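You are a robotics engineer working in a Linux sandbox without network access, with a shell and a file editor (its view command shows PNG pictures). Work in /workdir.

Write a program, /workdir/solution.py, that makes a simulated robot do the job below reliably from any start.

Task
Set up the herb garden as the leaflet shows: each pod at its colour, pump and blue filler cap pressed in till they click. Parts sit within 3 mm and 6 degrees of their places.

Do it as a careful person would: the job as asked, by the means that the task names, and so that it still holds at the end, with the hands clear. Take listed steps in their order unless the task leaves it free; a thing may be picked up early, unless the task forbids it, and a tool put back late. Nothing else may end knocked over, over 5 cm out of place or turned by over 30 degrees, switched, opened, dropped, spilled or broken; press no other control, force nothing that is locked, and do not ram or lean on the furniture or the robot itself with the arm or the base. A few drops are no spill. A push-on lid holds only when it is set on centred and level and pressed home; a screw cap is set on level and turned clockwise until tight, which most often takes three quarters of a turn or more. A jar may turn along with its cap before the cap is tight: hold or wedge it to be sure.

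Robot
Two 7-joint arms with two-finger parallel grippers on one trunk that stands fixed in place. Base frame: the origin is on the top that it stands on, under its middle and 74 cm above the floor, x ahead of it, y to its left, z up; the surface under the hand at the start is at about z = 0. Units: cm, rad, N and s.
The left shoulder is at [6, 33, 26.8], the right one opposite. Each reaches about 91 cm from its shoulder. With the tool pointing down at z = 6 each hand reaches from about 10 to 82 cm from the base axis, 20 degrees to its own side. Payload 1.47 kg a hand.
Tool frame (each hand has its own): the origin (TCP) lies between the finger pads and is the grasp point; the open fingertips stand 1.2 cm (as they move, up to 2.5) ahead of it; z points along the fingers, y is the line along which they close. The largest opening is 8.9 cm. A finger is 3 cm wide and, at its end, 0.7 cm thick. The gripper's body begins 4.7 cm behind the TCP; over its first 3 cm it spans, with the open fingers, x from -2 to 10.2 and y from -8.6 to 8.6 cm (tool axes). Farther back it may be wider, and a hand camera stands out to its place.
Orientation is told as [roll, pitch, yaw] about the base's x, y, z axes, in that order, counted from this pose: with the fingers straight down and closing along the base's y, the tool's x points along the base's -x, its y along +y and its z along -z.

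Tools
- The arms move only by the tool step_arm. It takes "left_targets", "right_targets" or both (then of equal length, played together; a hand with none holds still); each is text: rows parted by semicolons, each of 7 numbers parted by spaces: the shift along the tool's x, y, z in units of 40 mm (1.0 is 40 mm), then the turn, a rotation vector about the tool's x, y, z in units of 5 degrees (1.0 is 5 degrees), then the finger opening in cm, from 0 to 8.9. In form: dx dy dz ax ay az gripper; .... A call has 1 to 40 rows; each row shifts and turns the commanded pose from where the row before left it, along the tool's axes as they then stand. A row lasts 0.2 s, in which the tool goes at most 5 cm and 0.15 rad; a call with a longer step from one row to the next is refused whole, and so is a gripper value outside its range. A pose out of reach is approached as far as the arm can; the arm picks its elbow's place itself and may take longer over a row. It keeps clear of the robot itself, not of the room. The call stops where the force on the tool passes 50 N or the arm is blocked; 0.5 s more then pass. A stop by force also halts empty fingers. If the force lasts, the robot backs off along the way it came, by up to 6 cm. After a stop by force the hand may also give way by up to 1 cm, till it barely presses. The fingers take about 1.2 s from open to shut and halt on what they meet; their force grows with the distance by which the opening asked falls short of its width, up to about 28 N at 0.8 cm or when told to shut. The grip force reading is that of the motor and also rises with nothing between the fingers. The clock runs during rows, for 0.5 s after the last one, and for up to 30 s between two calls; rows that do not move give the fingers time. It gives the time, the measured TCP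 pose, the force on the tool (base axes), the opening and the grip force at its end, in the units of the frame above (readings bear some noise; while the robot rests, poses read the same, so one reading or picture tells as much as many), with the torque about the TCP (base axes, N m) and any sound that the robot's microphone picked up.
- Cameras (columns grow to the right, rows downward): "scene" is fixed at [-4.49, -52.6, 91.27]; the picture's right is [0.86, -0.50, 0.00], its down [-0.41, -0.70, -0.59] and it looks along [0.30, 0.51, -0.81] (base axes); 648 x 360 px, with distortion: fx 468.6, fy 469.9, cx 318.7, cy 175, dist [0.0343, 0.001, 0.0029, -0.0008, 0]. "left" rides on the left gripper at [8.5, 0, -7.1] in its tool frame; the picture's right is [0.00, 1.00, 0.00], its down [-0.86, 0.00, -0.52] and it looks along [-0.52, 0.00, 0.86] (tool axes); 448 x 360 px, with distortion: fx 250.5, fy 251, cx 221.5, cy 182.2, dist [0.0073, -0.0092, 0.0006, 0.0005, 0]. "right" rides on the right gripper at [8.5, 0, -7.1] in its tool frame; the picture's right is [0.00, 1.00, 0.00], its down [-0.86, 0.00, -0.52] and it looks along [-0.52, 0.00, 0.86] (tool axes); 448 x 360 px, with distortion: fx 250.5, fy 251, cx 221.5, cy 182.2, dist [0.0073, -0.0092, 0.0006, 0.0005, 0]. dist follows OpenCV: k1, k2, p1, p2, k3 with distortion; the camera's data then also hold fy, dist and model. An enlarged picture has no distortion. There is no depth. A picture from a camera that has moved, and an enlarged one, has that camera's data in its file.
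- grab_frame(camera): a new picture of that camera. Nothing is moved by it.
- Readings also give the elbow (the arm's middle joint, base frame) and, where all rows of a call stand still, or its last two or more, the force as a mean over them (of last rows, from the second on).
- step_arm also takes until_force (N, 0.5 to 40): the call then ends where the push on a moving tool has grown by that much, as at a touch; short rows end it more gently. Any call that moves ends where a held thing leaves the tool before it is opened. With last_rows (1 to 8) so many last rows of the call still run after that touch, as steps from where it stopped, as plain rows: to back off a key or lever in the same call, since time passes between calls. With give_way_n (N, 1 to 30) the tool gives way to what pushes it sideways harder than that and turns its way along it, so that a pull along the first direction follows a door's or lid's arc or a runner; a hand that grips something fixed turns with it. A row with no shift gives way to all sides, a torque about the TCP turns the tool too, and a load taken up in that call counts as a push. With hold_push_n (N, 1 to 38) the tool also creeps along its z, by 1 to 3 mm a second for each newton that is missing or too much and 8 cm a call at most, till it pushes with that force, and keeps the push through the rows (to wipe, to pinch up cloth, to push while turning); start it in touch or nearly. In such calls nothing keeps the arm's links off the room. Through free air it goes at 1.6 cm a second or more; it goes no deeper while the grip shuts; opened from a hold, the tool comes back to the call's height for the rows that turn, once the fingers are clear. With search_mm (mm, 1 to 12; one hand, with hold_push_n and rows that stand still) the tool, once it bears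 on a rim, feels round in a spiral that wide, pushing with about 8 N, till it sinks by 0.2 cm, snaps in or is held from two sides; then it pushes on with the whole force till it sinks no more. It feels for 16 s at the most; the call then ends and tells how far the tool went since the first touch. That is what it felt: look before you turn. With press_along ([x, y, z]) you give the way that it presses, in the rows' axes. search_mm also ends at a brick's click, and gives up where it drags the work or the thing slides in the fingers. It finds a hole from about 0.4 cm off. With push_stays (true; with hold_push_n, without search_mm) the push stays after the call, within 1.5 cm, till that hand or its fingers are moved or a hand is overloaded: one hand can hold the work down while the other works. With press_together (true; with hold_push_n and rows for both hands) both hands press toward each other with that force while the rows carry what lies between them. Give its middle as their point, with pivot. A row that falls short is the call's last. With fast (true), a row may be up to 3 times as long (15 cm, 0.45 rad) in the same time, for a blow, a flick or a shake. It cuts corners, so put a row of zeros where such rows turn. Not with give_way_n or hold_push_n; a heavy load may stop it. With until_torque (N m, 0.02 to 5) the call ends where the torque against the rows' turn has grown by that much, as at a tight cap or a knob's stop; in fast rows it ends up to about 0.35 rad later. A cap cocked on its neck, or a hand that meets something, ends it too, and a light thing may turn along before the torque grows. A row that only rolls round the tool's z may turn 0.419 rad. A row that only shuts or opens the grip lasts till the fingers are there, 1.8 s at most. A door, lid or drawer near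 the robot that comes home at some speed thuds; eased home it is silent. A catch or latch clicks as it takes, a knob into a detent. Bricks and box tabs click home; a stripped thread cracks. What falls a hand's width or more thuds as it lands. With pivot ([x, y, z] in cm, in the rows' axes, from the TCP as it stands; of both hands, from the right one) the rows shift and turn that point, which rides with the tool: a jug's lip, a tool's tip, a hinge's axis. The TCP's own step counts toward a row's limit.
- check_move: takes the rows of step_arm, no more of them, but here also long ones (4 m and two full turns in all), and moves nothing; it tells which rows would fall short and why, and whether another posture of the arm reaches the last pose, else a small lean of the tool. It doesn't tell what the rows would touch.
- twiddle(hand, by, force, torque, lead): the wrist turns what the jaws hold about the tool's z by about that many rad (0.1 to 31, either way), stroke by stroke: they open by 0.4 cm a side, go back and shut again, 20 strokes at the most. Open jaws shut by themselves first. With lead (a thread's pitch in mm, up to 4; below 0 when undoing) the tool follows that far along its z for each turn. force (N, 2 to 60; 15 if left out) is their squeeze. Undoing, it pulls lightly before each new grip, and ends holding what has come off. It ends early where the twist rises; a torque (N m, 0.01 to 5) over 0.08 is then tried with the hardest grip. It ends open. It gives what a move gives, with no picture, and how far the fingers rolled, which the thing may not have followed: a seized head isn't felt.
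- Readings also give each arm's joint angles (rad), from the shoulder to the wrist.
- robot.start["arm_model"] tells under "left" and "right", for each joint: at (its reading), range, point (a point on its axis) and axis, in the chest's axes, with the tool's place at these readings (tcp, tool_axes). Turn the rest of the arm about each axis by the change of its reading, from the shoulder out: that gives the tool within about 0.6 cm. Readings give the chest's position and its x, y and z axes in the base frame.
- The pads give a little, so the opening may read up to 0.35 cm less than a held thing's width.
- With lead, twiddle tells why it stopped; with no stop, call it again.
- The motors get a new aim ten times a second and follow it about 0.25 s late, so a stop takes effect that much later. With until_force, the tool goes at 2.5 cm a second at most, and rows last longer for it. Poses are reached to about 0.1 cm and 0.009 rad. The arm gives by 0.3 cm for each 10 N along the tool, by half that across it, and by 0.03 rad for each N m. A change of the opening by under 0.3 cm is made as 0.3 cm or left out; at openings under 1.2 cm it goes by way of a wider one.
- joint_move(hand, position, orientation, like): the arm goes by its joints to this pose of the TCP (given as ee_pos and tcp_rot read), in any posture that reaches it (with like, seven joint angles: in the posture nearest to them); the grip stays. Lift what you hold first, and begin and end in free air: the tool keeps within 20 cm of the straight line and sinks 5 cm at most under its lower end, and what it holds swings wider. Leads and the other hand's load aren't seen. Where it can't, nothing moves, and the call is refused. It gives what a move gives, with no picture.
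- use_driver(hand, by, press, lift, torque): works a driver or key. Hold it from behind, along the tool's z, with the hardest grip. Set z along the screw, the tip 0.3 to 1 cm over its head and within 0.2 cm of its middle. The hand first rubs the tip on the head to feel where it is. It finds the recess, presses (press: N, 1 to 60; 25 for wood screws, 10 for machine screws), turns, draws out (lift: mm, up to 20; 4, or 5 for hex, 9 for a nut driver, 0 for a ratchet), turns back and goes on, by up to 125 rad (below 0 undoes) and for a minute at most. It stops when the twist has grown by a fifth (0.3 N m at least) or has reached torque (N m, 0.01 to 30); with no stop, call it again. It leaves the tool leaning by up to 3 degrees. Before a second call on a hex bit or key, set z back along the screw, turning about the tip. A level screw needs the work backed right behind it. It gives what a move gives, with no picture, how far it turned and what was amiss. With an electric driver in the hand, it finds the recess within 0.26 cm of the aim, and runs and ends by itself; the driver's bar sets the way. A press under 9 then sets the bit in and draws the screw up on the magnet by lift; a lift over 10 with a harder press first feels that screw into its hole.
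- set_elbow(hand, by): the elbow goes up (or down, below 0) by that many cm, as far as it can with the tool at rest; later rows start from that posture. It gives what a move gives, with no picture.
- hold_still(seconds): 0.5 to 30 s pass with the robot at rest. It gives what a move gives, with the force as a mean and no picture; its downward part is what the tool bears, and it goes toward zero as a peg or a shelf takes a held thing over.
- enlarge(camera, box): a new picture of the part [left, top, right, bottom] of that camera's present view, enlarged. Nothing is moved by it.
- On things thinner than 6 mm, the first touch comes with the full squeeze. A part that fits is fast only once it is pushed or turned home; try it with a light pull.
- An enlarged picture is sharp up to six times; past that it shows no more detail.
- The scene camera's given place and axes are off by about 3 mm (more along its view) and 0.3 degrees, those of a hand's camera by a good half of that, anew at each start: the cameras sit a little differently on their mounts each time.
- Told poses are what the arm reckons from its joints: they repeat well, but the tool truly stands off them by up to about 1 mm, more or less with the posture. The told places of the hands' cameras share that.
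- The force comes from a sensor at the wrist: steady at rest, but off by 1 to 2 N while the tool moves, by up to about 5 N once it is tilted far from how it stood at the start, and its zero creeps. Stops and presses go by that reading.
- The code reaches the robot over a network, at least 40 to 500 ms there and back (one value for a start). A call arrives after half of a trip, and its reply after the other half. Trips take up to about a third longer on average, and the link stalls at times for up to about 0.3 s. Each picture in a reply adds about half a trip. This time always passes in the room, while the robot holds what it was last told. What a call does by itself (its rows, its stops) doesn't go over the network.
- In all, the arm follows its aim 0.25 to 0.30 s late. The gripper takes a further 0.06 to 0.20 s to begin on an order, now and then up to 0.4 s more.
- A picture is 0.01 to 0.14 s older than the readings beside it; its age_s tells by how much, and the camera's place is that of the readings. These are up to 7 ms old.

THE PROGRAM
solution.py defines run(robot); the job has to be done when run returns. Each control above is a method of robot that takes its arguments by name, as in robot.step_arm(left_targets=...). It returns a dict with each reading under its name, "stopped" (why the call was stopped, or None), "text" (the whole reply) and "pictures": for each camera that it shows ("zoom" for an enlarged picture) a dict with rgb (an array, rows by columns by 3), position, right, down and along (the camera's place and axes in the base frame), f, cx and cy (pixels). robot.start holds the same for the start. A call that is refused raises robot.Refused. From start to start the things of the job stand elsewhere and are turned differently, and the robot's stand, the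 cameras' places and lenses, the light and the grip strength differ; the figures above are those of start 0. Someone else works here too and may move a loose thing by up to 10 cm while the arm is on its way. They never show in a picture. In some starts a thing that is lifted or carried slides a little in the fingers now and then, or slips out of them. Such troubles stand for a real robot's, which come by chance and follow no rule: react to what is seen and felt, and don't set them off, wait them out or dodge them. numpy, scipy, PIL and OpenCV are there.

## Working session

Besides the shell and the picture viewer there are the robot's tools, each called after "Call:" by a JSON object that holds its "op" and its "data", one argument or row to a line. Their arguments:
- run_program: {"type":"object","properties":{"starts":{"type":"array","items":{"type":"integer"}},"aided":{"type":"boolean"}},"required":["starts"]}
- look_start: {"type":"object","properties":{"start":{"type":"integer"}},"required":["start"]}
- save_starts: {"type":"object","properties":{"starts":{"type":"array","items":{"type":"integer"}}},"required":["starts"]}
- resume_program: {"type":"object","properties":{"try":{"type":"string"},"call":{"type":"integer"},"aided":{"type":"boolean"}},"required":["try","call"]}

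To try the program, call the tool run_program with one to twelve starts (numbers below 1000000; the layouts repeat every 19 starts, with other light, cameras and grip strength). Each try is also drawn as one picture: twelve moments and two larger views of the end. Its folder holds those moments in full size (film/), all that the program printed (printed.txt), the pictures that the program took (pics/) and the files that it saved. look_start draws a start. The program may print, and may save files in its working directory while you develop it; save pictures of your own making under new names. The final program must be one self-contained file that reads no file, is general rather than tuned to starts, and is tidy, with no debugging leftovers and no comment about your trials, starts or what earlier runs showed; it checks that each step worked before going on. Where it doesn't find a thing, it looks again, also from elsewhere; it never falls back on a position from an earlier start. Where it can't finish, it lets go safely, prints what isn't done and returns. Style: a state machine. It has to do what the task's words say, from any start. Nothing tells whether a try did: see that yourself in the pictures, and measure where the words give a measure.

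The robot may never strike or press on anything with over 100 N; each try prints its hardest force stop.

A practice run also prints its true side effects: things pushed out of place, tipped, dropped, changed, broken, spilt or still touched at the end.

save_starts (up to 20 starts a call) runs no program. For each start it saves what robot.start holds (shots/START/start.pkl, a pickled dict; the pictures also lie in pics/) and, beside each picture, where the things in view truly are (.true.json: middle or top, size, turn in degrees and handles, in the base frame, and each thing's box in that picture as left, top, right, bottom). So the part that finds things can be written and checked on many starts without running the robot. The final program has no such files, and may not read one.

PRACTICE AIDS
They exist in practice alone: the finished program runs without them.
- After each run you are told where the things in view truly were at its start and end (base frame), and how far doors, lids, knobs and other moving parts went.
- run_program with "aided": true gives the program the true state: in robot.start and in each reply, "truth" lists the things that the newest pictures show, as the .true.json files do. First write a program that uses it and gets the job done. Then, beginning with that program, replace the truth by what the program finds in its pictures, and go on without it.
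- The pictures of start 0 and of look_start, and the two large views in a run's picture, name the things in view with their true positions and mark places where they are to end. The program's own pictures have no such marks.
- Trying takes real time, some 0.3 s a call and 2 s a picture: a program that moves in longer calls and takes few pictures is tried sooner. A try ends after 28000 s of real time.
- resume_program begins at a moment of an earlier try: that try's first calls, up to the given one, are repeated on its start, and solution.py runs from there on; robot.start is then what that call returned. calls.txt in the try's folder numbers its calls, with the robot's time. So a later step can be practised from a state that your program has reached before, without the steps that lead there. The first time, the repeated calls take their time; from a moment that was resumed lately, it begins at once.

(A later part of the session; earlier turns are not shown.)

```bash
cd /workdir/dev && ls -la . src && wc -l src/* && cat build.sh dev.sh tr.sh && cat z_dev.py
```

```text
.:
total 104
drwxr-xr-x 3 agent agent 4096 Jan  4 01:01 .
drwxr-xr-x 8 agent agent 4096 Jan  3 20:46 ..
-rw-r--r-- 1 agent agent 2234 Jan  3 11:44 base.py
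-rwxr-xr-x 1 agent agent  254 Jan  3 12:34 build.sh
-rwxr-xr-x 1 agent agent   63 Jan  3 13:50 dev.sh
-rw-r--r-- 1 agent agent 3657 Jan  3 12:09 e1.py
-rw-r--r-- 1 agent agent 4226 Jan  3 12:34 e2.py
-rw-r--r-- 1 agent agent 1070 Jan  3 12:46 e3.py
-rw-r--r-- 1 agent agent 1940 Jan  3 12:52 e4.py
-rw-r--r-- 1 agent agent  405 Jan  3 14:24 ed.py
-rw-r--r-- 1 agent agent 2007 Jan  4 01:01 jb.py
-rw-r--r-- 1 agent agent 3183 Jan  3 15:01 lv.py
-rw-r--r-- 1 agent agent  497 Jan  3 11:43 mont.py
-rw-r--r-- 1 agent agent   38 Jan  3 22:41 resume.txt
drwxr-xr-x 2 agent agent 4096 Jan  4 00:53 src
-rw-r--r-- 1 agent agent 1619 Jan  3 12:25 tools.py
-rwxr-xr-x 1 agent agent  354 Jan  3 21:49 tr.sh
-rw-r--r-- 1 agent agent 7119 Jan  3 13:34 vt.py
-rw-r--r-- 1 agent agent 1199 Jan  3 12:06 x_common.py
-rw-r--r-- 1 agent agent 9699 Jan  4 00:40 z_dev.py
-rw-r--r-- 1 agent agent  320 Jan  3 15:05 z_press.py
-rw-r--r-- 1 agent agent 1218 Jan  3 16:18 z_reach.py

src:
total 116
drwxr-xr-x 2 agent agent  4096 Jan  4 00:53 .
drwxr-xr-x 3 agent agent  4096 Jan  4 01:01 ..
-rw-r--r-- 1 agent agent  1989 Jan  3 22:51 a_geom.py
-rw-r--r-- 1 agent agent  5481 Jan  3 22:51 b_arm.py
-rw-r--r-- 1 agent agent 16405 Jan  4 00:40 c_shapes.py
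-rw-r--r-- 1 agent agent 16464 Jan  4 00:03 d_vision.py
-rw-r--r-- 1 agent agent 20016 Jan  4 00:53 e_things.py
-rw-r--r-- 1 agent agent 15433 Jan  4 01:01 f_plan.py
-rw-r--r-- 1 agent agent 17800 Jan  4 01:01 g_job.py
   84 src/a_geom.py
  123 src/b_arm.py
  332 src/c_shapes.py
  309 src/d_vision.py
  348 src/e_things.py
  282 src/f_plan.py
  353 src/g_job.py
 1831 total
#!/bin/bash
# build.sh [dev files...]  : src a..d + given files ; with no args all of src
cd /workdir/dev
if [ $# -eq 0 ]; then cat src/*.py > ../solution.py; else cat "$@" > ../solution.py; fi
python -m py_compile ../solution.py && wc -l ../solution.py
#!/bin/bash
cd /workdir/dev; ./build.sh src/*.py z_dev.py "$@"
#!/bin/bash
# tr.sh run "step regex" : log of the matching steps
awk -v pat="$2" '/^[A-Z_]+ \[/{on=($0 ~ pat)} on' /workdir/runs/$1/log.txt | grep -v "check: " | grep -v '^     ' | sed 's/ yaw [-0-9.]* tilt 0//g; s/  real [0-9]*//; s/\[[a-z ]* on the [a-z ]*\] //; s/'"'"'//g; s/the [a-z]* tool went since the first touch/went/; s/  */ /g' | cut -c1-170


# ---------------------------------------------------------------- DEV ONLY
import pickle, time, traceback
np.set_printoptions(precision=2, suppress=True, linewidth=200)
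_LOG = open('log.txt', 'w'); _JOINTS = open('joints.txt', 'w'); _N = [0, 0]; _T0 = time.time(); _JOB = []
def log(*a):
    print(*a, file=_LOG, flush=True)
def desc(T):
    if T is None: return 'None'
    return '%s y%.1f t%.1f' % (T[:3, 3].round(2), np.degrees(split(T[:3, :3])[0]), np.degrees(tilt_of(T)))
def _truth(thing):
    tr = _N[2] if len(_N) > 2 else None
    if not tr or thing.pose is None: return ''
    key = thing.name.split()[0]
    c = [t for t in tr if key in t['name'] and (key != 'pod')]
    if not c: return ''
    off = {'tank': [0, 1.2, 3.6], 'hood': [0, -4.3, 1.45]}.get(key)
    mid = carry(thing.pose, off) if off else thing.centre()
    t = min(c, key=lambda t: np.linalg.norm(mid - t['centre']))
    return ' TRUE d%s yaw %s tilt %s' % ((mid - t['centre']).round(2), t['yaw'], t['tilt'])
class _Robot:
    def __init__(self, robot): self.r = robot; self.start = robot.start; self.Refused = robot.Refused
    def __getattr__(self, name):
        f = getattr(self.r, name)
        def call(**kw):
            _N[0] += 1
            try: r = f(**kw)
            except self.Refused as e:
                log('   #%d %s REFUSED %s' % (_N[0], name, str(e)[:200])); raise
            if r.get('truth') and name == 'enlarge': _N[2:] = [r['truth']]
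            if name == 'check_move' and 'fall short' in r['text']: log('   #%d check: %s' % (_N[0], r['text'][:130].replace('\n', ' ')))
            if name in ('step_arm', 'joint_move', 'set_elbow'):
                sd = kw.get('hand') or ('left' if 'left_targets' in kw else 'right')
                print(_N[0], name, sd, np.array(r[sd + '_joint angles']), np.array(r[sd + '_ee_pos']).round(0), np.array(r[sd + '_tcp_rot']).round(1), np.array(r[sd + '_elbow']).round(0), file=_JOINTS, flush=True)
                if name != 'step_arm': log('   #%d %s' % (_N[0], name), np.array(r[sd + '_joint angles']), r['stopped'])
            if name == 'step_arm':
                side = 'left' if 'left_targets' in kw else 'right'; o = {k: v for k, v in kw.items() if 'targets' not in k and k != 'press_along'}
                extra = {k: v for k, v in r.items() if not k.startswith(('left_', 'right_', 'left joints', 'right joints', 'chest')) and k not in ('text', 'pictures', 'truth', 'clock', 'stopped', 'stops so far')}
                self.after = 3 if 'hold_push_n' in o else self.__dict__.get('after', 0) - 1
                if r['stopped'] or self.after > 0 or extra:
                    log('   #%d t%.0f %s %s F%s gap %s %s | %s %s' % (_N[0], r['clock'], o, np.array(r[side + '_ee_pos']), np.array(r[side + '_force']), r[side + '_finger_gap'], 'STOP' if r['stopped'] else '', str(r['stopped'] or '').split('): ')[-1][:60].replace('the force on the tool changed by as much as was asked; the c', 'touch'), str({k: v for k, v in extra.items() if not k.startswith('stopped')})[:200] if extra else ''))
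            return r
        return call
def _wrap(cls, name, after):
    f = getattr(cls, name)
    def g(self, *a, **k):
        r = f(self, *a, **k); after(self, r, *a, **k); return r
    setattr(cls, name, g)
def _state(name):
    f = getattr(Job, name)
    def g(self):
        n0, t0 = _N[0], time.process_time(); _F0 = self.hand.force
        if name == 'choose': _dump(self)
        if name != 'choose': log('%s [%s] %s call %d  real %.0f' % (name.upper(), self.step.name, self.hand.side, n0, time.time() - _T0))
        try: r = f(self)
        except Trouble as e:
            log('  !! TROUBLE', type(e).__name__, e); raise
        except Exception:
            log(traceback.format_exc()); raise
        if time.process_time() - t0 > 6: log('  cpu %.0f' % (time.process_time() - t0))
        p = self.step.part
        if name == 'survey':
            for t in self.world.things: log('    ', t.name, desc(t.pose))
        if name in ('inspect', 'approach'): log('  part', desc(p.pose), _truth(p))
        if name == 'approach':
            T = p.pose @ self.grip.pose
            log('  grip to_seat', self.to_seat, 'pitch %.0f lean %.0f twist %.2f open %.1f' % (np.degrees(np.arccos(-np.clip(self.grip.pose[2, 2], -1, 1))), np.degrees(np.arccos(-np.clip(T[2, 2], -1, 1))), self.hand.twist(T), self.hand.opening), carry(inverse(self.grip.pose), self.grip.point), 'w %.1f cost %.1f' % (self.grip.width, self.grip.cost))
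        if name == 'press': log('  nominal z %.2f' % (carry(self.step.goal(), UP * self.step.top)[2] + finger_tip(1.3)))
        if name == 'pick': log('  gap', self.hand.gap, 'F before', _F0, 'after', self.hand.force)
        if name in ('aim', 'align'): log('  tank', desc(self.world.tank.pose), _truth(self.world.tank), '| part', _truth(p))
        return r
    setattr(Job, name, g)
for _s in State:
    if _s is not State.END: _state(_s.name.lower())
def _saved(self, view, *a, **k):
    _N[1] += 1; view.n = _N[1]
    cv2.imwrite('v%03d.jpg' % _N[1], view.rgb[..., ::-1], [cv2.IMWRITE_JPEG_QUALITY, 97])
    w = _JOB[0].world
    pickle.dump(dict(camera=view.camera, focal=view.focal, centre=view.centre, tool=self.arm.pose, gap=self.arm.gap, side=self.arm.side, call=_N[0], truth=_N[2] if len(_N) > 2 else None,
                     world=[(t.pose, t.placed) for t in w.things], names=[t.name for t in w.things], part=w.things.index(_JOB[0].step.part)), open('v%03d.pkl' % _N[1], 'wb'))
_wrap(Eye, 'close_view', _saved); _wrap(Eye, 'wide_view', _saved)
_wrap(Eye, 'take_bearings', lambda s, r, v: log('  mount', (s.mount - s.told_mount)[:3, 3], np.degrees(turn_vector(s.mount[:3, :3] @ s.told_mount[:3, :3].T))))
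_wrap(World, 'search', lambda s, r, t, views, *a, **k: log('  search v%d %s %.2f' % (views[-1].n, t.name, r[0])))
def _change(a, b): return '%s %s' % (b[:3, 3] - a[:3, 3], np.degrees(turn_vector(b[:3, :3] @ a[:3, :3].T)).round(1))
_adjust = World.adjust_garden
def adjust_garden(self, view, an):
    a = an.pose; _adjust(self, view, an)
    log('  adjust v%d %s rate %.2f' % (view.n, an.name, rate(an.shape, an.pose, [view])[0]), _change(a, an.pose), _truth(self.tank))
World.adjust_garden = adjust_garden
_confirm, _follow, _measure, _letgo, _seats = World.confirm, World.follow_garden, Hand.measure_grip, Hand.let_go, Step.seats
def confirm(self, thing, views):
    a = thing.pose; r = _confirm(self, thing, views)
    log('  confirm v%d %s %s merit %.2f' % (views[-1].n, thing.name, r, thing.merit(thing.pose, views[-1:])), _change(a, thing.pose), _truth(thing)); return r
def follow_garden(self, view, anchor):
    a = anchor.pose; r = _follow(self, view, anchor)
    log('  follow v%d %s %s merit %.2f' % (view.n, anchor.name, r, anchor.merit(anchor.pose, [view])), _change(a, anchor.pose)); return r
def measure_grip(self, view):
    a = inverse(self.grip.pose); r = _measure(self, view)
    log('  in hand v%d %s merit %.2f' % (view.n, r, self.load.merit(self.load.pose, [view])), _change(a, inverse(self.grip.pose))); return r
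def let_go(self):
    log('  let go: errors', np.array(_JOB[0].step.errors(self.pose @ inverse(self.grip.pose))), 'F', self.force); return _letgo(self)
def seats(self, pose):
    e = np.array(self.errors(pose))
    if e[0] < 2: log('  seats?', e)
    return _seats(self, pose)
_wrap(World, 'find_seated', lambda s, r, t, seat, v: log('  seated v%d merit' % v.n, None if r is None else round(t.merit(r, [v]), 2), _truth(t)))
World.confirm, World.follow_garden, Hand.measure_grip, Hand.let_go, Step.seats = confirm, follow_garden, measure_grip, let_go, seats
_TA = ('pose', 'lost_at', 'failures', 'placed', 'upset'); _SA = ('failures', 'jammed', 'done', 'pressed')
def _dump(job):
    st = {k: v for k, v in job.robot.start.items() if k not in ('pictures', 'truth')}
    st['pictures'] = {c: {k: (v.shape if k == 'rgb' else v) for k, v in p.items()} for c, p in job.robot.start['pictures'].items()}
    pickle.dump(dict(start=st, things=[{a: getattr(t, a) for a in _TA} for t in job.world.things], steps=[{a: getattr(s, a) for a in _SA} for s in job.steps],
                     hands={s: (h.eye.mount, h.eye.gains, h.opening) for s, h in job.hands.items()}, side=job.hand.side, step=job.steps.index(job.step),
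                     overviews=[(getattr(v, 'folder', None), v.n) for v in job.world.overviews], n=_N[:2]), open('job_%d.pkl' % _N[0], 'wb'))
def _resume(robot):
    import os
    path = open('/workdir/dev/resume.txt').read().strip(); d = pickle.load(open(path, 'rb')); r = _Robot(robot); r.start = d['start']
    for p in r.start['pictures'].values(): p['rgb'] = np.zeros(p['rgb'], np.uint8)
    job = Job(r); _JOB.append(job); _N[:2] = d['n']; reply = r.hold_still(seconds=0.5)
    for t, a in zip(job.world.things + job.steps, d['things'] + d['steps']): t.__dict__.update(a)
    for s, h in job.hands.items(): h.eye.mount, h.eye.gains, h.opening = d['hands'][s]; h.read(reply)
    job.hand, job.step = job.hands[d['side']], job.steps[d['step']]
    for folder, n in d['overviews']:
        folder = folder or os.path.dirname(path); m = pickle.load(open('%s/v%03d.pkl' % (folder, n), 'rb'))
        v = View(cv2.imread('%s/v%03d.jpg' % (folder, n))[..., ::-1].copy(), m['camera'], m['focal'], m['centre'], Shape().fill(fingers_shape(round(m['gap'], 1)), m['tool']))
        v.n, v.folder = n, folder; job.world.overviews.append(v)
    survey = job.survey
    def first():
        del job.survey; return State.CHOOSE
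    job.survey = first
    return job
def run(robot):
    if robot.start.get('clock', 1) > 0.5: job = _resume(robot)
    else: job = Job(_Robot(robot)); _JOB.append(job)
    job.run(); log('END real %.0f calls %d' % (time.time() - _T0, _N[0]))
```

```bash
cd /workdir/dev && cat src/a_geom.py src/b_arm.py
```

```text
import collections
import contextlib
import enum
import functools
import heapq
import itertools

import cv2
import numpy as np
from scipy.spatial.transform import Rotation


# ---------------------------------------------------------------- geometry

UP = np.array([0.0, 0.0, 1.0])
TOOL_DOWN = np.diag([-1.0, 1.0, -1.0])


def unit(v):
    return v / np.maximum(np.linalg.norm(v, axis=-1, keepdims=True), 1e-9)


def wrap(angle):
    return (angle + np.pi) % (2 * np.pi) - np.pi


def turn(vector):
    return Rotation.from_rotvec(vector).as_matrix()


def turn_vector(matrix):
    return Rotation.from_matrix(matrix).as_rotvec()


def turn_between(a, b):
    """The smallest rotation that takes direction a to direction b."""
    axis = np.cross(a, b)
    return turn(unit(axis) * np.arctan2(np.linalg.norm(axis), a @ b))


def frame(position=(0, 0, 0), axes=np.eye(3)):
    pose = np.eye(4)
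    pose[:3, :3], pose[:3, 3] = axes, position
    return pose


def upright(position, yaw=0.0):
    return frame(position, turn(UP * yaw))


def shifted(pose, shift):
    return frame(shift) @ pose


def carry(pose, points):
    return np.asarray(points, float) @ pose[:3, :3].T + pose[:3, 3]


inverse = np.linalg.inv


def split(axes):
    """Yaw and lean (a level rotation vector, applied after the yaw) of a frame."""
    lean = turn_between(UP, axes[:, 2])
    level = lean.T @ axes
    return np.arctan2(level[1, 0], level[0, 0]), turn_vector(lean)


def tilt_of(pose):
    return np.arccos(np.clip(pose[2, 2], -1, 1))


def tool_axes(yaw, pitch=0.0, roll=0.0):
    """Axes of a downward tool; a positive pitch lifts its camera's side."""
    return Rotation.from_euler("xyz", [roll, pitch, yaw]).as_matrix() @ TOOL_DOWN


def apart(a, b):
    """The distance and the angle between two poses."""
    return np.linalg.norm(a[:3, 3] - b[:3, 3]), np.arccos(np.clip(((a[:3, :3] * b[:3, :3]).sum() - 1) / 2, -1, 1))


def levelled(pose):
    return upright(pose[:3, 3], split(pose[:3, :3])[0])


# ---------------------------------------------------------------- the arms

OPEN = 8.9
TOUCH = 5.0
HIGH = 33.0


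class Trouble(Exception):
    """A step did not go as planned; it may be tried again."""


class Arm:
    """Moves one hand along straight lines and keeps its last readings."""

    def __init__(self, robot, side):
        self.robot, self.side = robot, side
        self.base = np.array(robot.start["arm_model"][side]["point"][0]) * [1, 1, 0]
        self.outward = np.sign(self.base[1])
        self.opening = OPEN
        self.read(robot.start)

    def read(self, reply):
        self.reply = reply
        self.pose = frame(reply[self.side + "_ee_pos"], tool_axes(*reply[self.side + "_tcp_rot"][::-1]))
        self.gap = reply[self.side + "_finger_gap"]
        self.force = np.array(reply[self.side + "_force"])
        _, _, self.wound, _, _, _, self.wrist = reply[self.side + "_joint angles"]
        return reply

    def bearing(self, position):
        x, y = (position - self.base)[:2]
        return np.arctan2(y, x)

    def twist(self, pose):
        """The wrist's turn at a pose: 0 with the camera pointing away from the arm's base."""
        yaw, _ = split(pose[:3, :3] @ TOOL_DOWN)
        return wrap(yaw - self.bearing(carry(pose, [0, 0, -24])) - np.pi)

    def swing(self, start, goal):
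        """Poses from start to goal that go round the arm's base and turn the hand the way its wrist allows."""
        (yaw0, lean0), (yaw1, lean1) = split(start[:3, :3] @ TOOL_DOWN), split(goal[:3, :3] @ TOOL_DOWN)
        polar0, polar1 = (np.array([np.linalg.norm((pose[:3, 3] - self.base)[:2]), self.bearing(pose[:3, 3]), pose[2, 3]])
                          for pose in (start, goal))
        twist = self.twist(start)
        if np.allclose(start[:3, :3], self.pose[:3, :3], atol=0.3):
            twist = self.outward * self.wrist + wrap(twist - self.outward * self.wrist)
        sweep = self.twist(goal) - twist + polar1[1] - polar0[1]
        sweep += wrap(yaw1 - yaw0 - sweep)
        count = int(max(abs(sweep) / 0.5, np.linalg.norm(lean1 - lean0) / 0.4, apart(start, goal)[0] / 7)) + 1
        way = []
        for share in np.arange(1, count + 1) / count:
            radius, bearing, z = polar0 + share * (polar1 - polar0)
            way.append(frame(self.base + [radius * np.cos(bearing), radius * np.sin(bearing), z],
                             turn(lean0 + share * (lean1 - lean0)) @ tool_axes(yaw0 + share * sweep)))
        return way

    def rows(self, way, stride, angle):
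        rows, here = [], self.pose
        for goal in way:
            shift, spin = goal[:3, 3] - here[:3, 3], turn_vector(here[:3, :3].T @ goal[:3, :3])
            count = int(max(np.linalg.norm(shift) / stride, np.linalg.norm(spin) / angle)) + 1
            for k in range(count):
                axes = here[:3, :3] @ turn(spin * k / count)
                row = [*(axes.T @ shift / count / 4), *(np.degrees(spin) / count / 5), self.opening]
                rows.append(" ".join(f"{v:.5f}" for v in row))
            here = goal
        return rows

    def send(self, rows, **options):
        for k in range(0, len(rows), 40):
            reply = self.read(self.robot.step_arm(**{self.side + "_targets": ";".join(rows[k:k + 40])}, **options))
            if reply["stopped"]:
                break
        return reply

    def reaches(self, way):
        try:
            reply = self.robot.check_move(**{self.side + "_targets": ";".join(self.rows(way, 200, 3))})
        except self.robot.Refused:
            return False
        return "fall short" not in reply["text"]

    def follow(self, way, stride=4.0, **options):
        return self.send(self.rows(way, stride, 0.14), **options)

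    def go(self, way, stride=4.0, **options):
        """Follow a way that has to be free."""
        stopped = self.follow(way, stride, **options)["stopped"]
        distance, angle = apart(self.pose, way[-1])
        if stopped or distance > 1.5 or angle > 0.08:
            raise Trouble(f"the {self.side} hand did not get through ({stopped or 'out of reach'})")

    def feel_way(self, pose):
        """Go to a pose among the things: slowly, stopping at a touch, and closely."""
        self.go([pose], 0.5, until_force=TOUCH)
        self.correct(pose)

    def correct(self, pose):
        for _ in range(2):
            distance, angle = apart(self.pose, pose)
            if distance > 0.08 or angle > 0.006:
                self.go([pose])

    def unwind(self):
        """Rise and go back to the posture with the elbow on top, if the upper arm has rolled far out of it."""
        if abs(self.wound) < 1.1:
            return
        self.follow([frame([*self.pose[:2, 3], HIGH], self.pose[:3, :3])])
        bearing, twist = np.clip(self.bearing(self.pose[:3, 3]), -0.8, 0.8), np.clip(self.twist(self.pose), -1.5, 1.5)
        with contextlib.suppress(self.robot.Refused):
            self.read(self.robot.joint_move(
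                hand=self.side, position=carry(upright(self.base, bearing), [30, 0, HIGH]).tolist(),
                orientation=[0.0, 0.0, float(wrap(bearing + np.pi + twist))],
                like=[float(angle) for angle in (-self.outward * bearing, -0.5, 0, 2.1, 0, 1.5, self.outward * twist)]))

    def rest(self, count=1):
        return [f"0 0 0 0 0 0 {self.opening:.3f}"] * count

    def set_opening(self, opening):
        self.opening = float(np.clip(opening, 0, OPEN))
        return self.send(self.rest())
```

```bash
cd /workdir/dev && cat src/g_job.py | head -420
```

```text
# ---------------------------------------------------------------- the job

MOST_FAILURES = 12
TRIES_PER_GRIP = 3
FIRST_LOOKS = (("right", 28, -24, -0.5), ("left", 33, 34, 0.5), ("left", 36, 4, 0.0))
MORE_LOOKS = (("right", 36, -6, -1.2), ("left", 38, 44, 1.4), ("right", 32, -38, -1.4), ("right", 22, -18, 2.5),
              ("left", 24, 22, -2.5), ("left", 50, 28, 2.0), ("right", 50, -28, -2.0))


class GardenMoved(Trouble):
    """The tank is not where it was last seen."""


class State(enum.Enum):
    SURVEY, CHOOSE, INSPECT, APPROACH, PICK, AIM, ALIGN, INSERT, PRESS, CHECK, SET_ASIDE, RECOVER, FINISH, END = range(14)


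class Step:
    """A line of the leaflet: one of the parts goes to its seat on the base."""

    def __init__(self, parts, base, seat, depth, drops=(0.0,), snug=False, top=0.0, clicks=False, aside=(0, 0, 0),
                 play=0.0, sag=np.eye(4)):
        """depth: how far the part goes in. drops: from how high it may be let go. snug: it takes a second look from
        close by to get it in. top: the height at which it is pressed home, if it has to be. aside: where it is held,
        off its seat, for the camera to see the base. play: by how much (rad) it can rock. sag: how it settles."""
        self.parts, self.base, self.seat, self.depth, self.drops = parts, base, seat, depth, drops
        self.snug, self.top, self.clicks, self.aside, self.play, self.sag = snug, top, clicks, np.array(aside), play, sag
        self.name, self.part, self.failures = f"{parts[0].name} on the {base.name}", parts[0], 0
        self.jammed = self.pressed = self.done = False

    def goal(self):
        return upright(carry(self.base.pose, self.seat), split(self.base.pose[:3, :3])[0])

    def mouth(self):
        """The part of the base by which the aim is taken."""
        return carry(self.goal(), grid((-2.5, 2.5), (-2.5, 2.5), self.depth) - 0.7 * self.aside)

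    def targets(self):
        count = self.part.turns or 24
        return [Target(self.goal() @ upright(UP * drop, k * 2 * np.pi / count), 2 * drop)
                for k in range(count) for drop in self.drops]

    def errors(self, pose):
        """How far a pose of the part is from the seat: sideways, upward, and in its angle."""
        off = inverse(self.goal()) @ pose
        yaw = wrap(split(off[:3, :3])[0] * self.part.turns) / max(self.part.turns, 1)
        x, y, z = carry(off, self.part.middle * UP) - self.part.middle * UP
        return np.hypot(x, y), z, np.hypot(tilt_of(off), yaw)

    def seats(self, pose):
        sideways, height, angle = self.errors(pose @ inverse(self.sag))
        return sideways < 0.3 + 12 * self.play and abs(height) < 0.4 and angle < 0.1


def leaflet_steps(world):
    tank, deck = world.tank, world.deck
    return [Step([world.pump], tank, SEAT, 0.8, snug=True, top=PUMP_TOP, clicks=True),
            Step([deck], tank, (0, 0, TANK_TOP), 0.7, snug=True, aside=(0, -9, 0)),
            *(Step([pod], deck, (*hole, DECK_TOP - BASKET), BASKET, (0, 0.3, 0.6)) for pod, hole in zip(world.pods, HOLES.values())),
            *(Step(world.cones, pod, (0, 0, 0.4), 3.9, (0.7, 1.0, 1.3)) for pod in world.pods),
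            *(Step(world.domes, pod, (0, 0, FLANGE_TOP), 1.35, (0, 0.3)) for pod in world.pods),
            Step([world.cap], deck, (*FILLER, DECK_TOP - PLUG), PLUG, snug=True, top=CAP_TOP, clicks=True),
            Step([world.post], tank, (0, SOCKET_Y, TANK_TOP - TENON), TENON, snug=True, play=0.02),
            Step([world.hood], world.post, (0, 0, POST_LENGTH - TENON), TENON, snug=True, top=HOOD_TOP, play=0.02,
                 sag=frame([0, -0.3, 0], turn([0.07, 0, 0])))]


class Job:
    """The state machine. Each state is a method that checks its own work and names the next state."""

    def __init__(self, robot):
        self.robot = robot
        self.world = World([np.array(robot.start["arm_model"][side]["point"][0]) for side in ("left", "right")])
        self.hands = {side: Hand(robot, side, self.world) for side in ("left", "right")}
        self.hand = self.hands["right"]
        self.steps = leaflet_steps(self.world)
        self.step = self.steps[0]
        self.views, self.to_seat, self.tries = [], False, 0
        self.trouble = self.grip = self.placing = self.picked_at = None

    def run(self):
        state = State.SURVEY
        while state is not State.END:
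            try:
                state = getattr(self, state.name.lower())()
            except (Trouble, self.robot.Refused) as trouble:
                print(f"{self.step.name}: {trouble}")
                self.trouble = trouble
                self.step.failures += 1
                if state is State.FINISH:
                    state = State.END
                else:
                    state = State.RECOVER if self.step.failures < 2 * MOST_FAILURES else State.FINISH
        undone = [step.name for step in self.steps if not step.done]
        print("Not done: " + "; ".join(undone) if undone else "The herb garden is set up.")

    def use(self, side):
        """Work with the hand on this side; the other one gets out of the way."""
        if self.hands[side] is not self.hand:
            self.hand.park()
            self.hand = self.hands[side]
        return self.hand

    def look_out(self, side, x, y, yaw):
        hand = self.use(side)
        hand.look_at(np.array([x, y, 0.0]), 48, yaw)
        return hand.eye.wide_view()

    def survey(self):
        """Find what is missing: first near where it was, then all over the table, then from further places."""
        world, part, views = self.world, self.step.part, []
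        wanted = [world.tank, part] if world.overviews else world.things
        rounds = [FIRST_LOOKS, *([look] for look in MORE_LOOKS)]
        if part.lost_at:
            rounds.insert(0, [(self.hand.side, *part.lost_at[-1][:2], None)])
        for looks in rounds:
            views += [self.look_out(*look) for look in looks]
            world.take_stock(views[-len(looks):])
            if all(thing.pose is not None for thing in wanted):
                return State.CHOOSE
        world.find_missing(views, LIKELY)
        if world.tank.pose is None or part.pose is None:
            part.failures += 1
            raise Trouble("it is nowhere to be seen")
        return State.CHOOSE

    def choose(self):
        """Take up the first line of the leaflet that is not done."""
        step = next((step for step in self.steps if not step.done), None)
        if step is None or step.failures >= MOST_FAILURES:
            return State.FINISH
        if step is not self.step:
            for hand in self.hands.values():
                hand.failed_at, hand.clicked = [], False
        self.step = step
        step.part = min((part for part in step.parts if not part.placed), key=lambda part: part.failures)
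        if step.part.pose is None or self.world.tank.pose is None:
            return State.SURVEY
        self.use("left" if step.part.centre()[1] > 0 else "right")
        return State.INSPECT

    def inspect(self):
        """Look closely at the part from above and, if it does not stand upright, also at a slant."""
        hand, world, step, part = self.hand, self.world, self.step, self.step.part
        hand.look_at(part.centre(), 18 + 1.4 * part.radius, but=part)
        self.views = [hand.eye.close_view(part.box(), 2.5)]
        jammed, step.jammed = step.jammed, False
        if not jammed and step.errors(part.pose)[0] < 1.5 and self.sits(self.views[0]):
            return State.CHOOSE if step.done else State.PRESS
        self.make_sure(world.find(part, self.views))
        if tilt_of(part.pose) > 0.15:
            hand.look_at(part.centre(), 18 + 1.4 * part.radius, slant=0.54, but=part)
            self.views.append(hand.eye.close_view(part.box(), 2.5))
            self.make_sure(world.find(part, self.views))
        return State.APPROACH

    def make_sure(self, seen):
        if not seen:
            self.hand.failed_at.append(self.hand.pose)
            self.step.part.lose()
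            raise Trouble("it is not where it was")

    def plan(self):
        """Choose the hand and the grip: straight for the seat if that can be done, else by way of a free place."""
        step, part = self.step, self.step.part
        sides = [side for side, hand in self.hands.items() if np.linalg.norm(part.centre() - hand.base) < 75]
        sides.sort(key=lambda side: side != self.hand.side)
        for tilt, side in itertools.product((None, UPRIGHT, LYING, INVERTED), sides):
            self.to_seat = tilt is None
            targets = step.targets() if self.to_seat else self.hands[side].rests_for(part, tilt)
            grips = [*grips_on(part), *(rough_grips_on(part) if tilt else ())]
            if self.to_seat and step.clicks:
                grips = [grip for grip in grips if -grip.pose[2, 2] > np.cos(0.35)]
            choices = self.hands[side].good_grips(part, grips, targets)
            self.grip = choices and self.use(side).reachable_grip(part, choices)
            if self.grip:
                return
        part.failures += 1
        raise Trouble("neither hand can get at it")

    def approach(self):
        """Hover over the part and make sure of its place from this second side."""
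        world, part = self.world, self.step.part
        self.plan()
        hand, planned = self.hand, part.pose
        hand.make_room(planned @ self.grip.pose, self.grip.width)
        hand.travel(drawn_back(planned @ self.grip.pose))
        self.views.append(hand.eye.close_view(part.box(), 1.5))
        self.make_sure(world.confirm(part, self.views))
        if not part.turns:
            part.pose = part.turned(part.pose, turn_between(planned[:3, 2], part.pose[:3, 2]) @ planned[:3, :3] @ part.pose[:3, :3].T)
        for shorter in (0, 0.15, 0.3):
            grip = self.grip._replace(pose=drawn_back(self.grip.pose, shorter))
            if apart(planned, part.pose)[1] < 0.2 and shorter < part.hold[1] and hand.make_room(part.pose @ grip.pose, grip.width):
                self.grip = grip
                return State.PICK
        if len(self.views) > 4:
            raise Trouble("there is no room for the fingers")
        return State.APPROACH

    def pick(self):
        hand, part = self.hand, self.step.part
        pose, self.picked_at = part.pose @ self.grip.pose, part.pose
        hand.failed_at.append(pose)
        hand.go([drawn_back(pose)])
        hand.feel_way(pose)
        hand.take(part, self.grip)
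        hand.failed_at.pop()
        part.upset, self.tries = True, 0
        hand.go([shifted(hand.pose, 3 * UP)], 1.0)
        return State.AIM if self.to_seat else State.SET_ASIDE

    def aim(self):
        """Hold the part over its seat and see both at once."""
        hand, world, step, part = self.hand, self.world, self.step, self.step.part
        self.tries += 1
        target = hand.plan_target(step.targets())
        if target is None or self.tries > TRIES_PER_GRIP:
            return State.SET_ASIDE
        held = lifted(target.pose @ frame(step.aside), part.shape.skin, max(CRUISE, step.goal()[2, 3] + step.depth + 4))
        hand.travel(held @ hand.grip.pose @ frame([-1.5, 0, 0]))
        anchor = world.garden()[1]
        if not world.follow_garden(hand.eye.close_view(anchor.box(), 1.0), anchor):
            raise GardenMoved("the garden is not where it was")
        hand.measure_grip(hand.eye.close_view(part.box(), 1.0))
        target = hand.plan_target(step.targets())
        if target is None:
            return State.SET_ASIDE
        self.placing = inverse(step.goal()) @ target.pose
        release = self.release()
        hand.go(hand.swing(hand.pose, frame([*release[:2, 3], hand.pose[2, 3]], release[:3, :3])))
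        return State.ALIGN if step.snug else State.INSERT

    def release(self):
        return self.step.goal() @ self.placing @ self.hand.grip.pose

    def align(self):
        """See the part and its seat once more, from just above it."""
        hand, step = self.hand, self.step
        hand.feel_way(shifted(self.release(), UP * (step.depth + 1.8) + 0.2 * step.goal()[:3, :3] @ step.aside))
        view = hand.eye.close_view(np.vstack([carry(step.part.pose, step.part.hold[0] + circle(2, 0, 4)), step.mouth()]), 1.0)
        hand.measure_grip(view)
        self.world.adjust_garden(view, step.base)
        return State.INSERT

    def insert(self):
        """Lower the part until it bears; feel for the way in if it stops short, and press home what clicks."""
        hand, step, part = self.hand, self.step, self.step.part
        release, drop = self.release(), self.placing[2, 3]
        hand.feel_way(shifted(release, UP * (step.depth - drop + 0.7)))
        hand.follow([shifted(release, -0.4 * UP * (drop < 0.1))], 0.3, until_force=TOUCH)
        slack = drop + 0.25 + 0.2 * step.depth
        if step.errors(part.pose)[1] > slack:
            hand.push(10, search_mm=4 + 150 * step.play)
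        if step.errors(part.pose)[1] > slack and not hand.clicked:
            raise Trouble("it does not go in")
        if step.clicks and not hand.clicked:
            hand.push(16, 28)
        dragged = levelled(part.pose) @ inverse(step.goal() @ self.placing)
        self.world.move_garden(step.base, dragged @ step.base.pose if step.snug else step.base.pose)
        part.pose = step.goal()
        hand.let_go()
        return State.PRESS if step.top and not step.clicks else State.CHECK

    def sits(self, view):
        step = self.step
        clicked = step.clicks and any(hand.clicked for hand in self.hands.values())
        self.world.adjust_garden(view, self.world.garden()[1])
        pose = self.world.find_seated(step.part, step.goal() @ step.sag, view)
        if not clicked and (pose is None or not step.seats(pose)):
            return False
        step.part.pose = step.goal()
        step.part.placed = step.done = clicked or step.pressed or not step.top
        return True

    def check(self):
        """See that the part sits at its place."""
        step, part = self.step, self.step.part
        if not self.sits(self.hand.eye.close_view(part.box(), 1.5)):
            raise Trouble("it does not sit right")
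        return State.CHOOSE if step.done else State.PRESS

    def press(self):
        """Press the part home with the fingertips."""
        hand, step, part = self.hand, self.step, self.step.part
        obstacles, top = self.world.obstacles(part), carry(step.goal(), UP * step.top)
        poses = [frame(top, tool_axes(yaw)) @ frame([0, 0, -finger_tip(1.3)]) for yaw in np.arange(24) * np.pi / 12]
        poses = cheapest_first(poses, hand.strain, lambda pose: crowding(obstacles, carry(pose, hand_skin(1.3))), 8)
        pose = next((pose for _, pose in poses if hand.reaches([*hand.way_to(pose), pose])), None)
        step.jammed = True
        if pose is None:
            raise Trouble("the fingers cannot get at it to press it")
        hand.set_opening(1.3)
        hand.travel(drawn_back(pose))
        hand.feel_way(drawn_back(pose, 1.5))
        hand.follow([drawn_back(pose, -0.5)], 0.3, until_force=TOUCH)
        if hand.pose[2, 3] < pose[2, 3] + 0.4 + 0.25 * step.depth:
            hand.push(*(30, 38) if step.clicks else (14,))
        step.pressed = hand.clicked if step.clicks else abs(hand.pose[2, 3] - pose[2, 3]) < 0.27
        step.jammed = not step.pressed
        hand.go([drawn_back(pose)], 1.0)
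        if step.jammed:
            raise Trouble("it does not go home")
        return State.CHECK

    def set_aside(self):
        """Stand the part on a free place, or else put it back, so that it can be gripped anew."""
        hand, part = self.hand, self.step.part
        targets = (hand.plan_target(hand.rests_for(part, tilt)) for tilt in (UPRIGHT, LYING, INVERTED))
        target = next(filter(None, targets), Target(self.picked_at, 0))
        hand.travel(shifted(target.pose @ hand.grip.pose, 5 * UP))
        hand.measure_grip(hand.eye.close_view(part.box(), 1.0))
        release = target.pose @ hand.grip.pose
        hand.follow([shifted(release, 4 * UP), shifted(release, -0.4 * UP)], 0.4, until_force=TOUCH)
        if hand.pose[2, 3] > release[2, 3] + 1.5:
            raise Trouble("something is in the way where it was to be set down")
        hand.let_go()
        self.step.failures += 1
        return State.CHOOSE

    def recover(self):
        """Get the hand clear after a trouble, and take up the work from what is known."""
        step, hand = self.step, self.use(next((side for side, hand in self.hands.items() if hand.load), self.hand.side))
        if isinstance(self.trouble, Slipped):
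            hand.load.lose()
            hand.load = None
        if not hand.load and hand.opening < hand.gap - 0.2:
            hand.set_opening(hand.gap + 0.6)
        if lifted(hand.pose, hand.skin(hand.load, hand.grip), CRUISE)[2, 3] > hand.pose[2, 3] + 1 or step.base is self.world.post:
            hand.follow([shifted(hand.pose, 4 * UP) if hand.load else drawn_back(hand.pose)], 1.0)
        if isinstance(self.trouble, GardenMoved):
            other = self.use("left" if hand.side == "right" else "right")
            other.look_at(self.world.tank.centre(), 42, but=self.world.tank)
            self.world.find_garden(other.eye.wide_view())
            self.use(hand.side)
        if hand.load:
            return State.AIM if self.to_seat and step.failures < MOST_FAILURES else State.SET_ASIDE
        return State.CHOOSE

    def finish(self):
        """Leave the hand empty and clear of the work."""
        hand = self.hand
        if hand.load:
            hand.follow([shifted(hand.pose, -UP * hand.pose[2, 3])], 0.4, until_force=TOUCH)
            hand.let_go()
        hand.park()
        return State.END


def run(robot):
    Job(robot).run()
```

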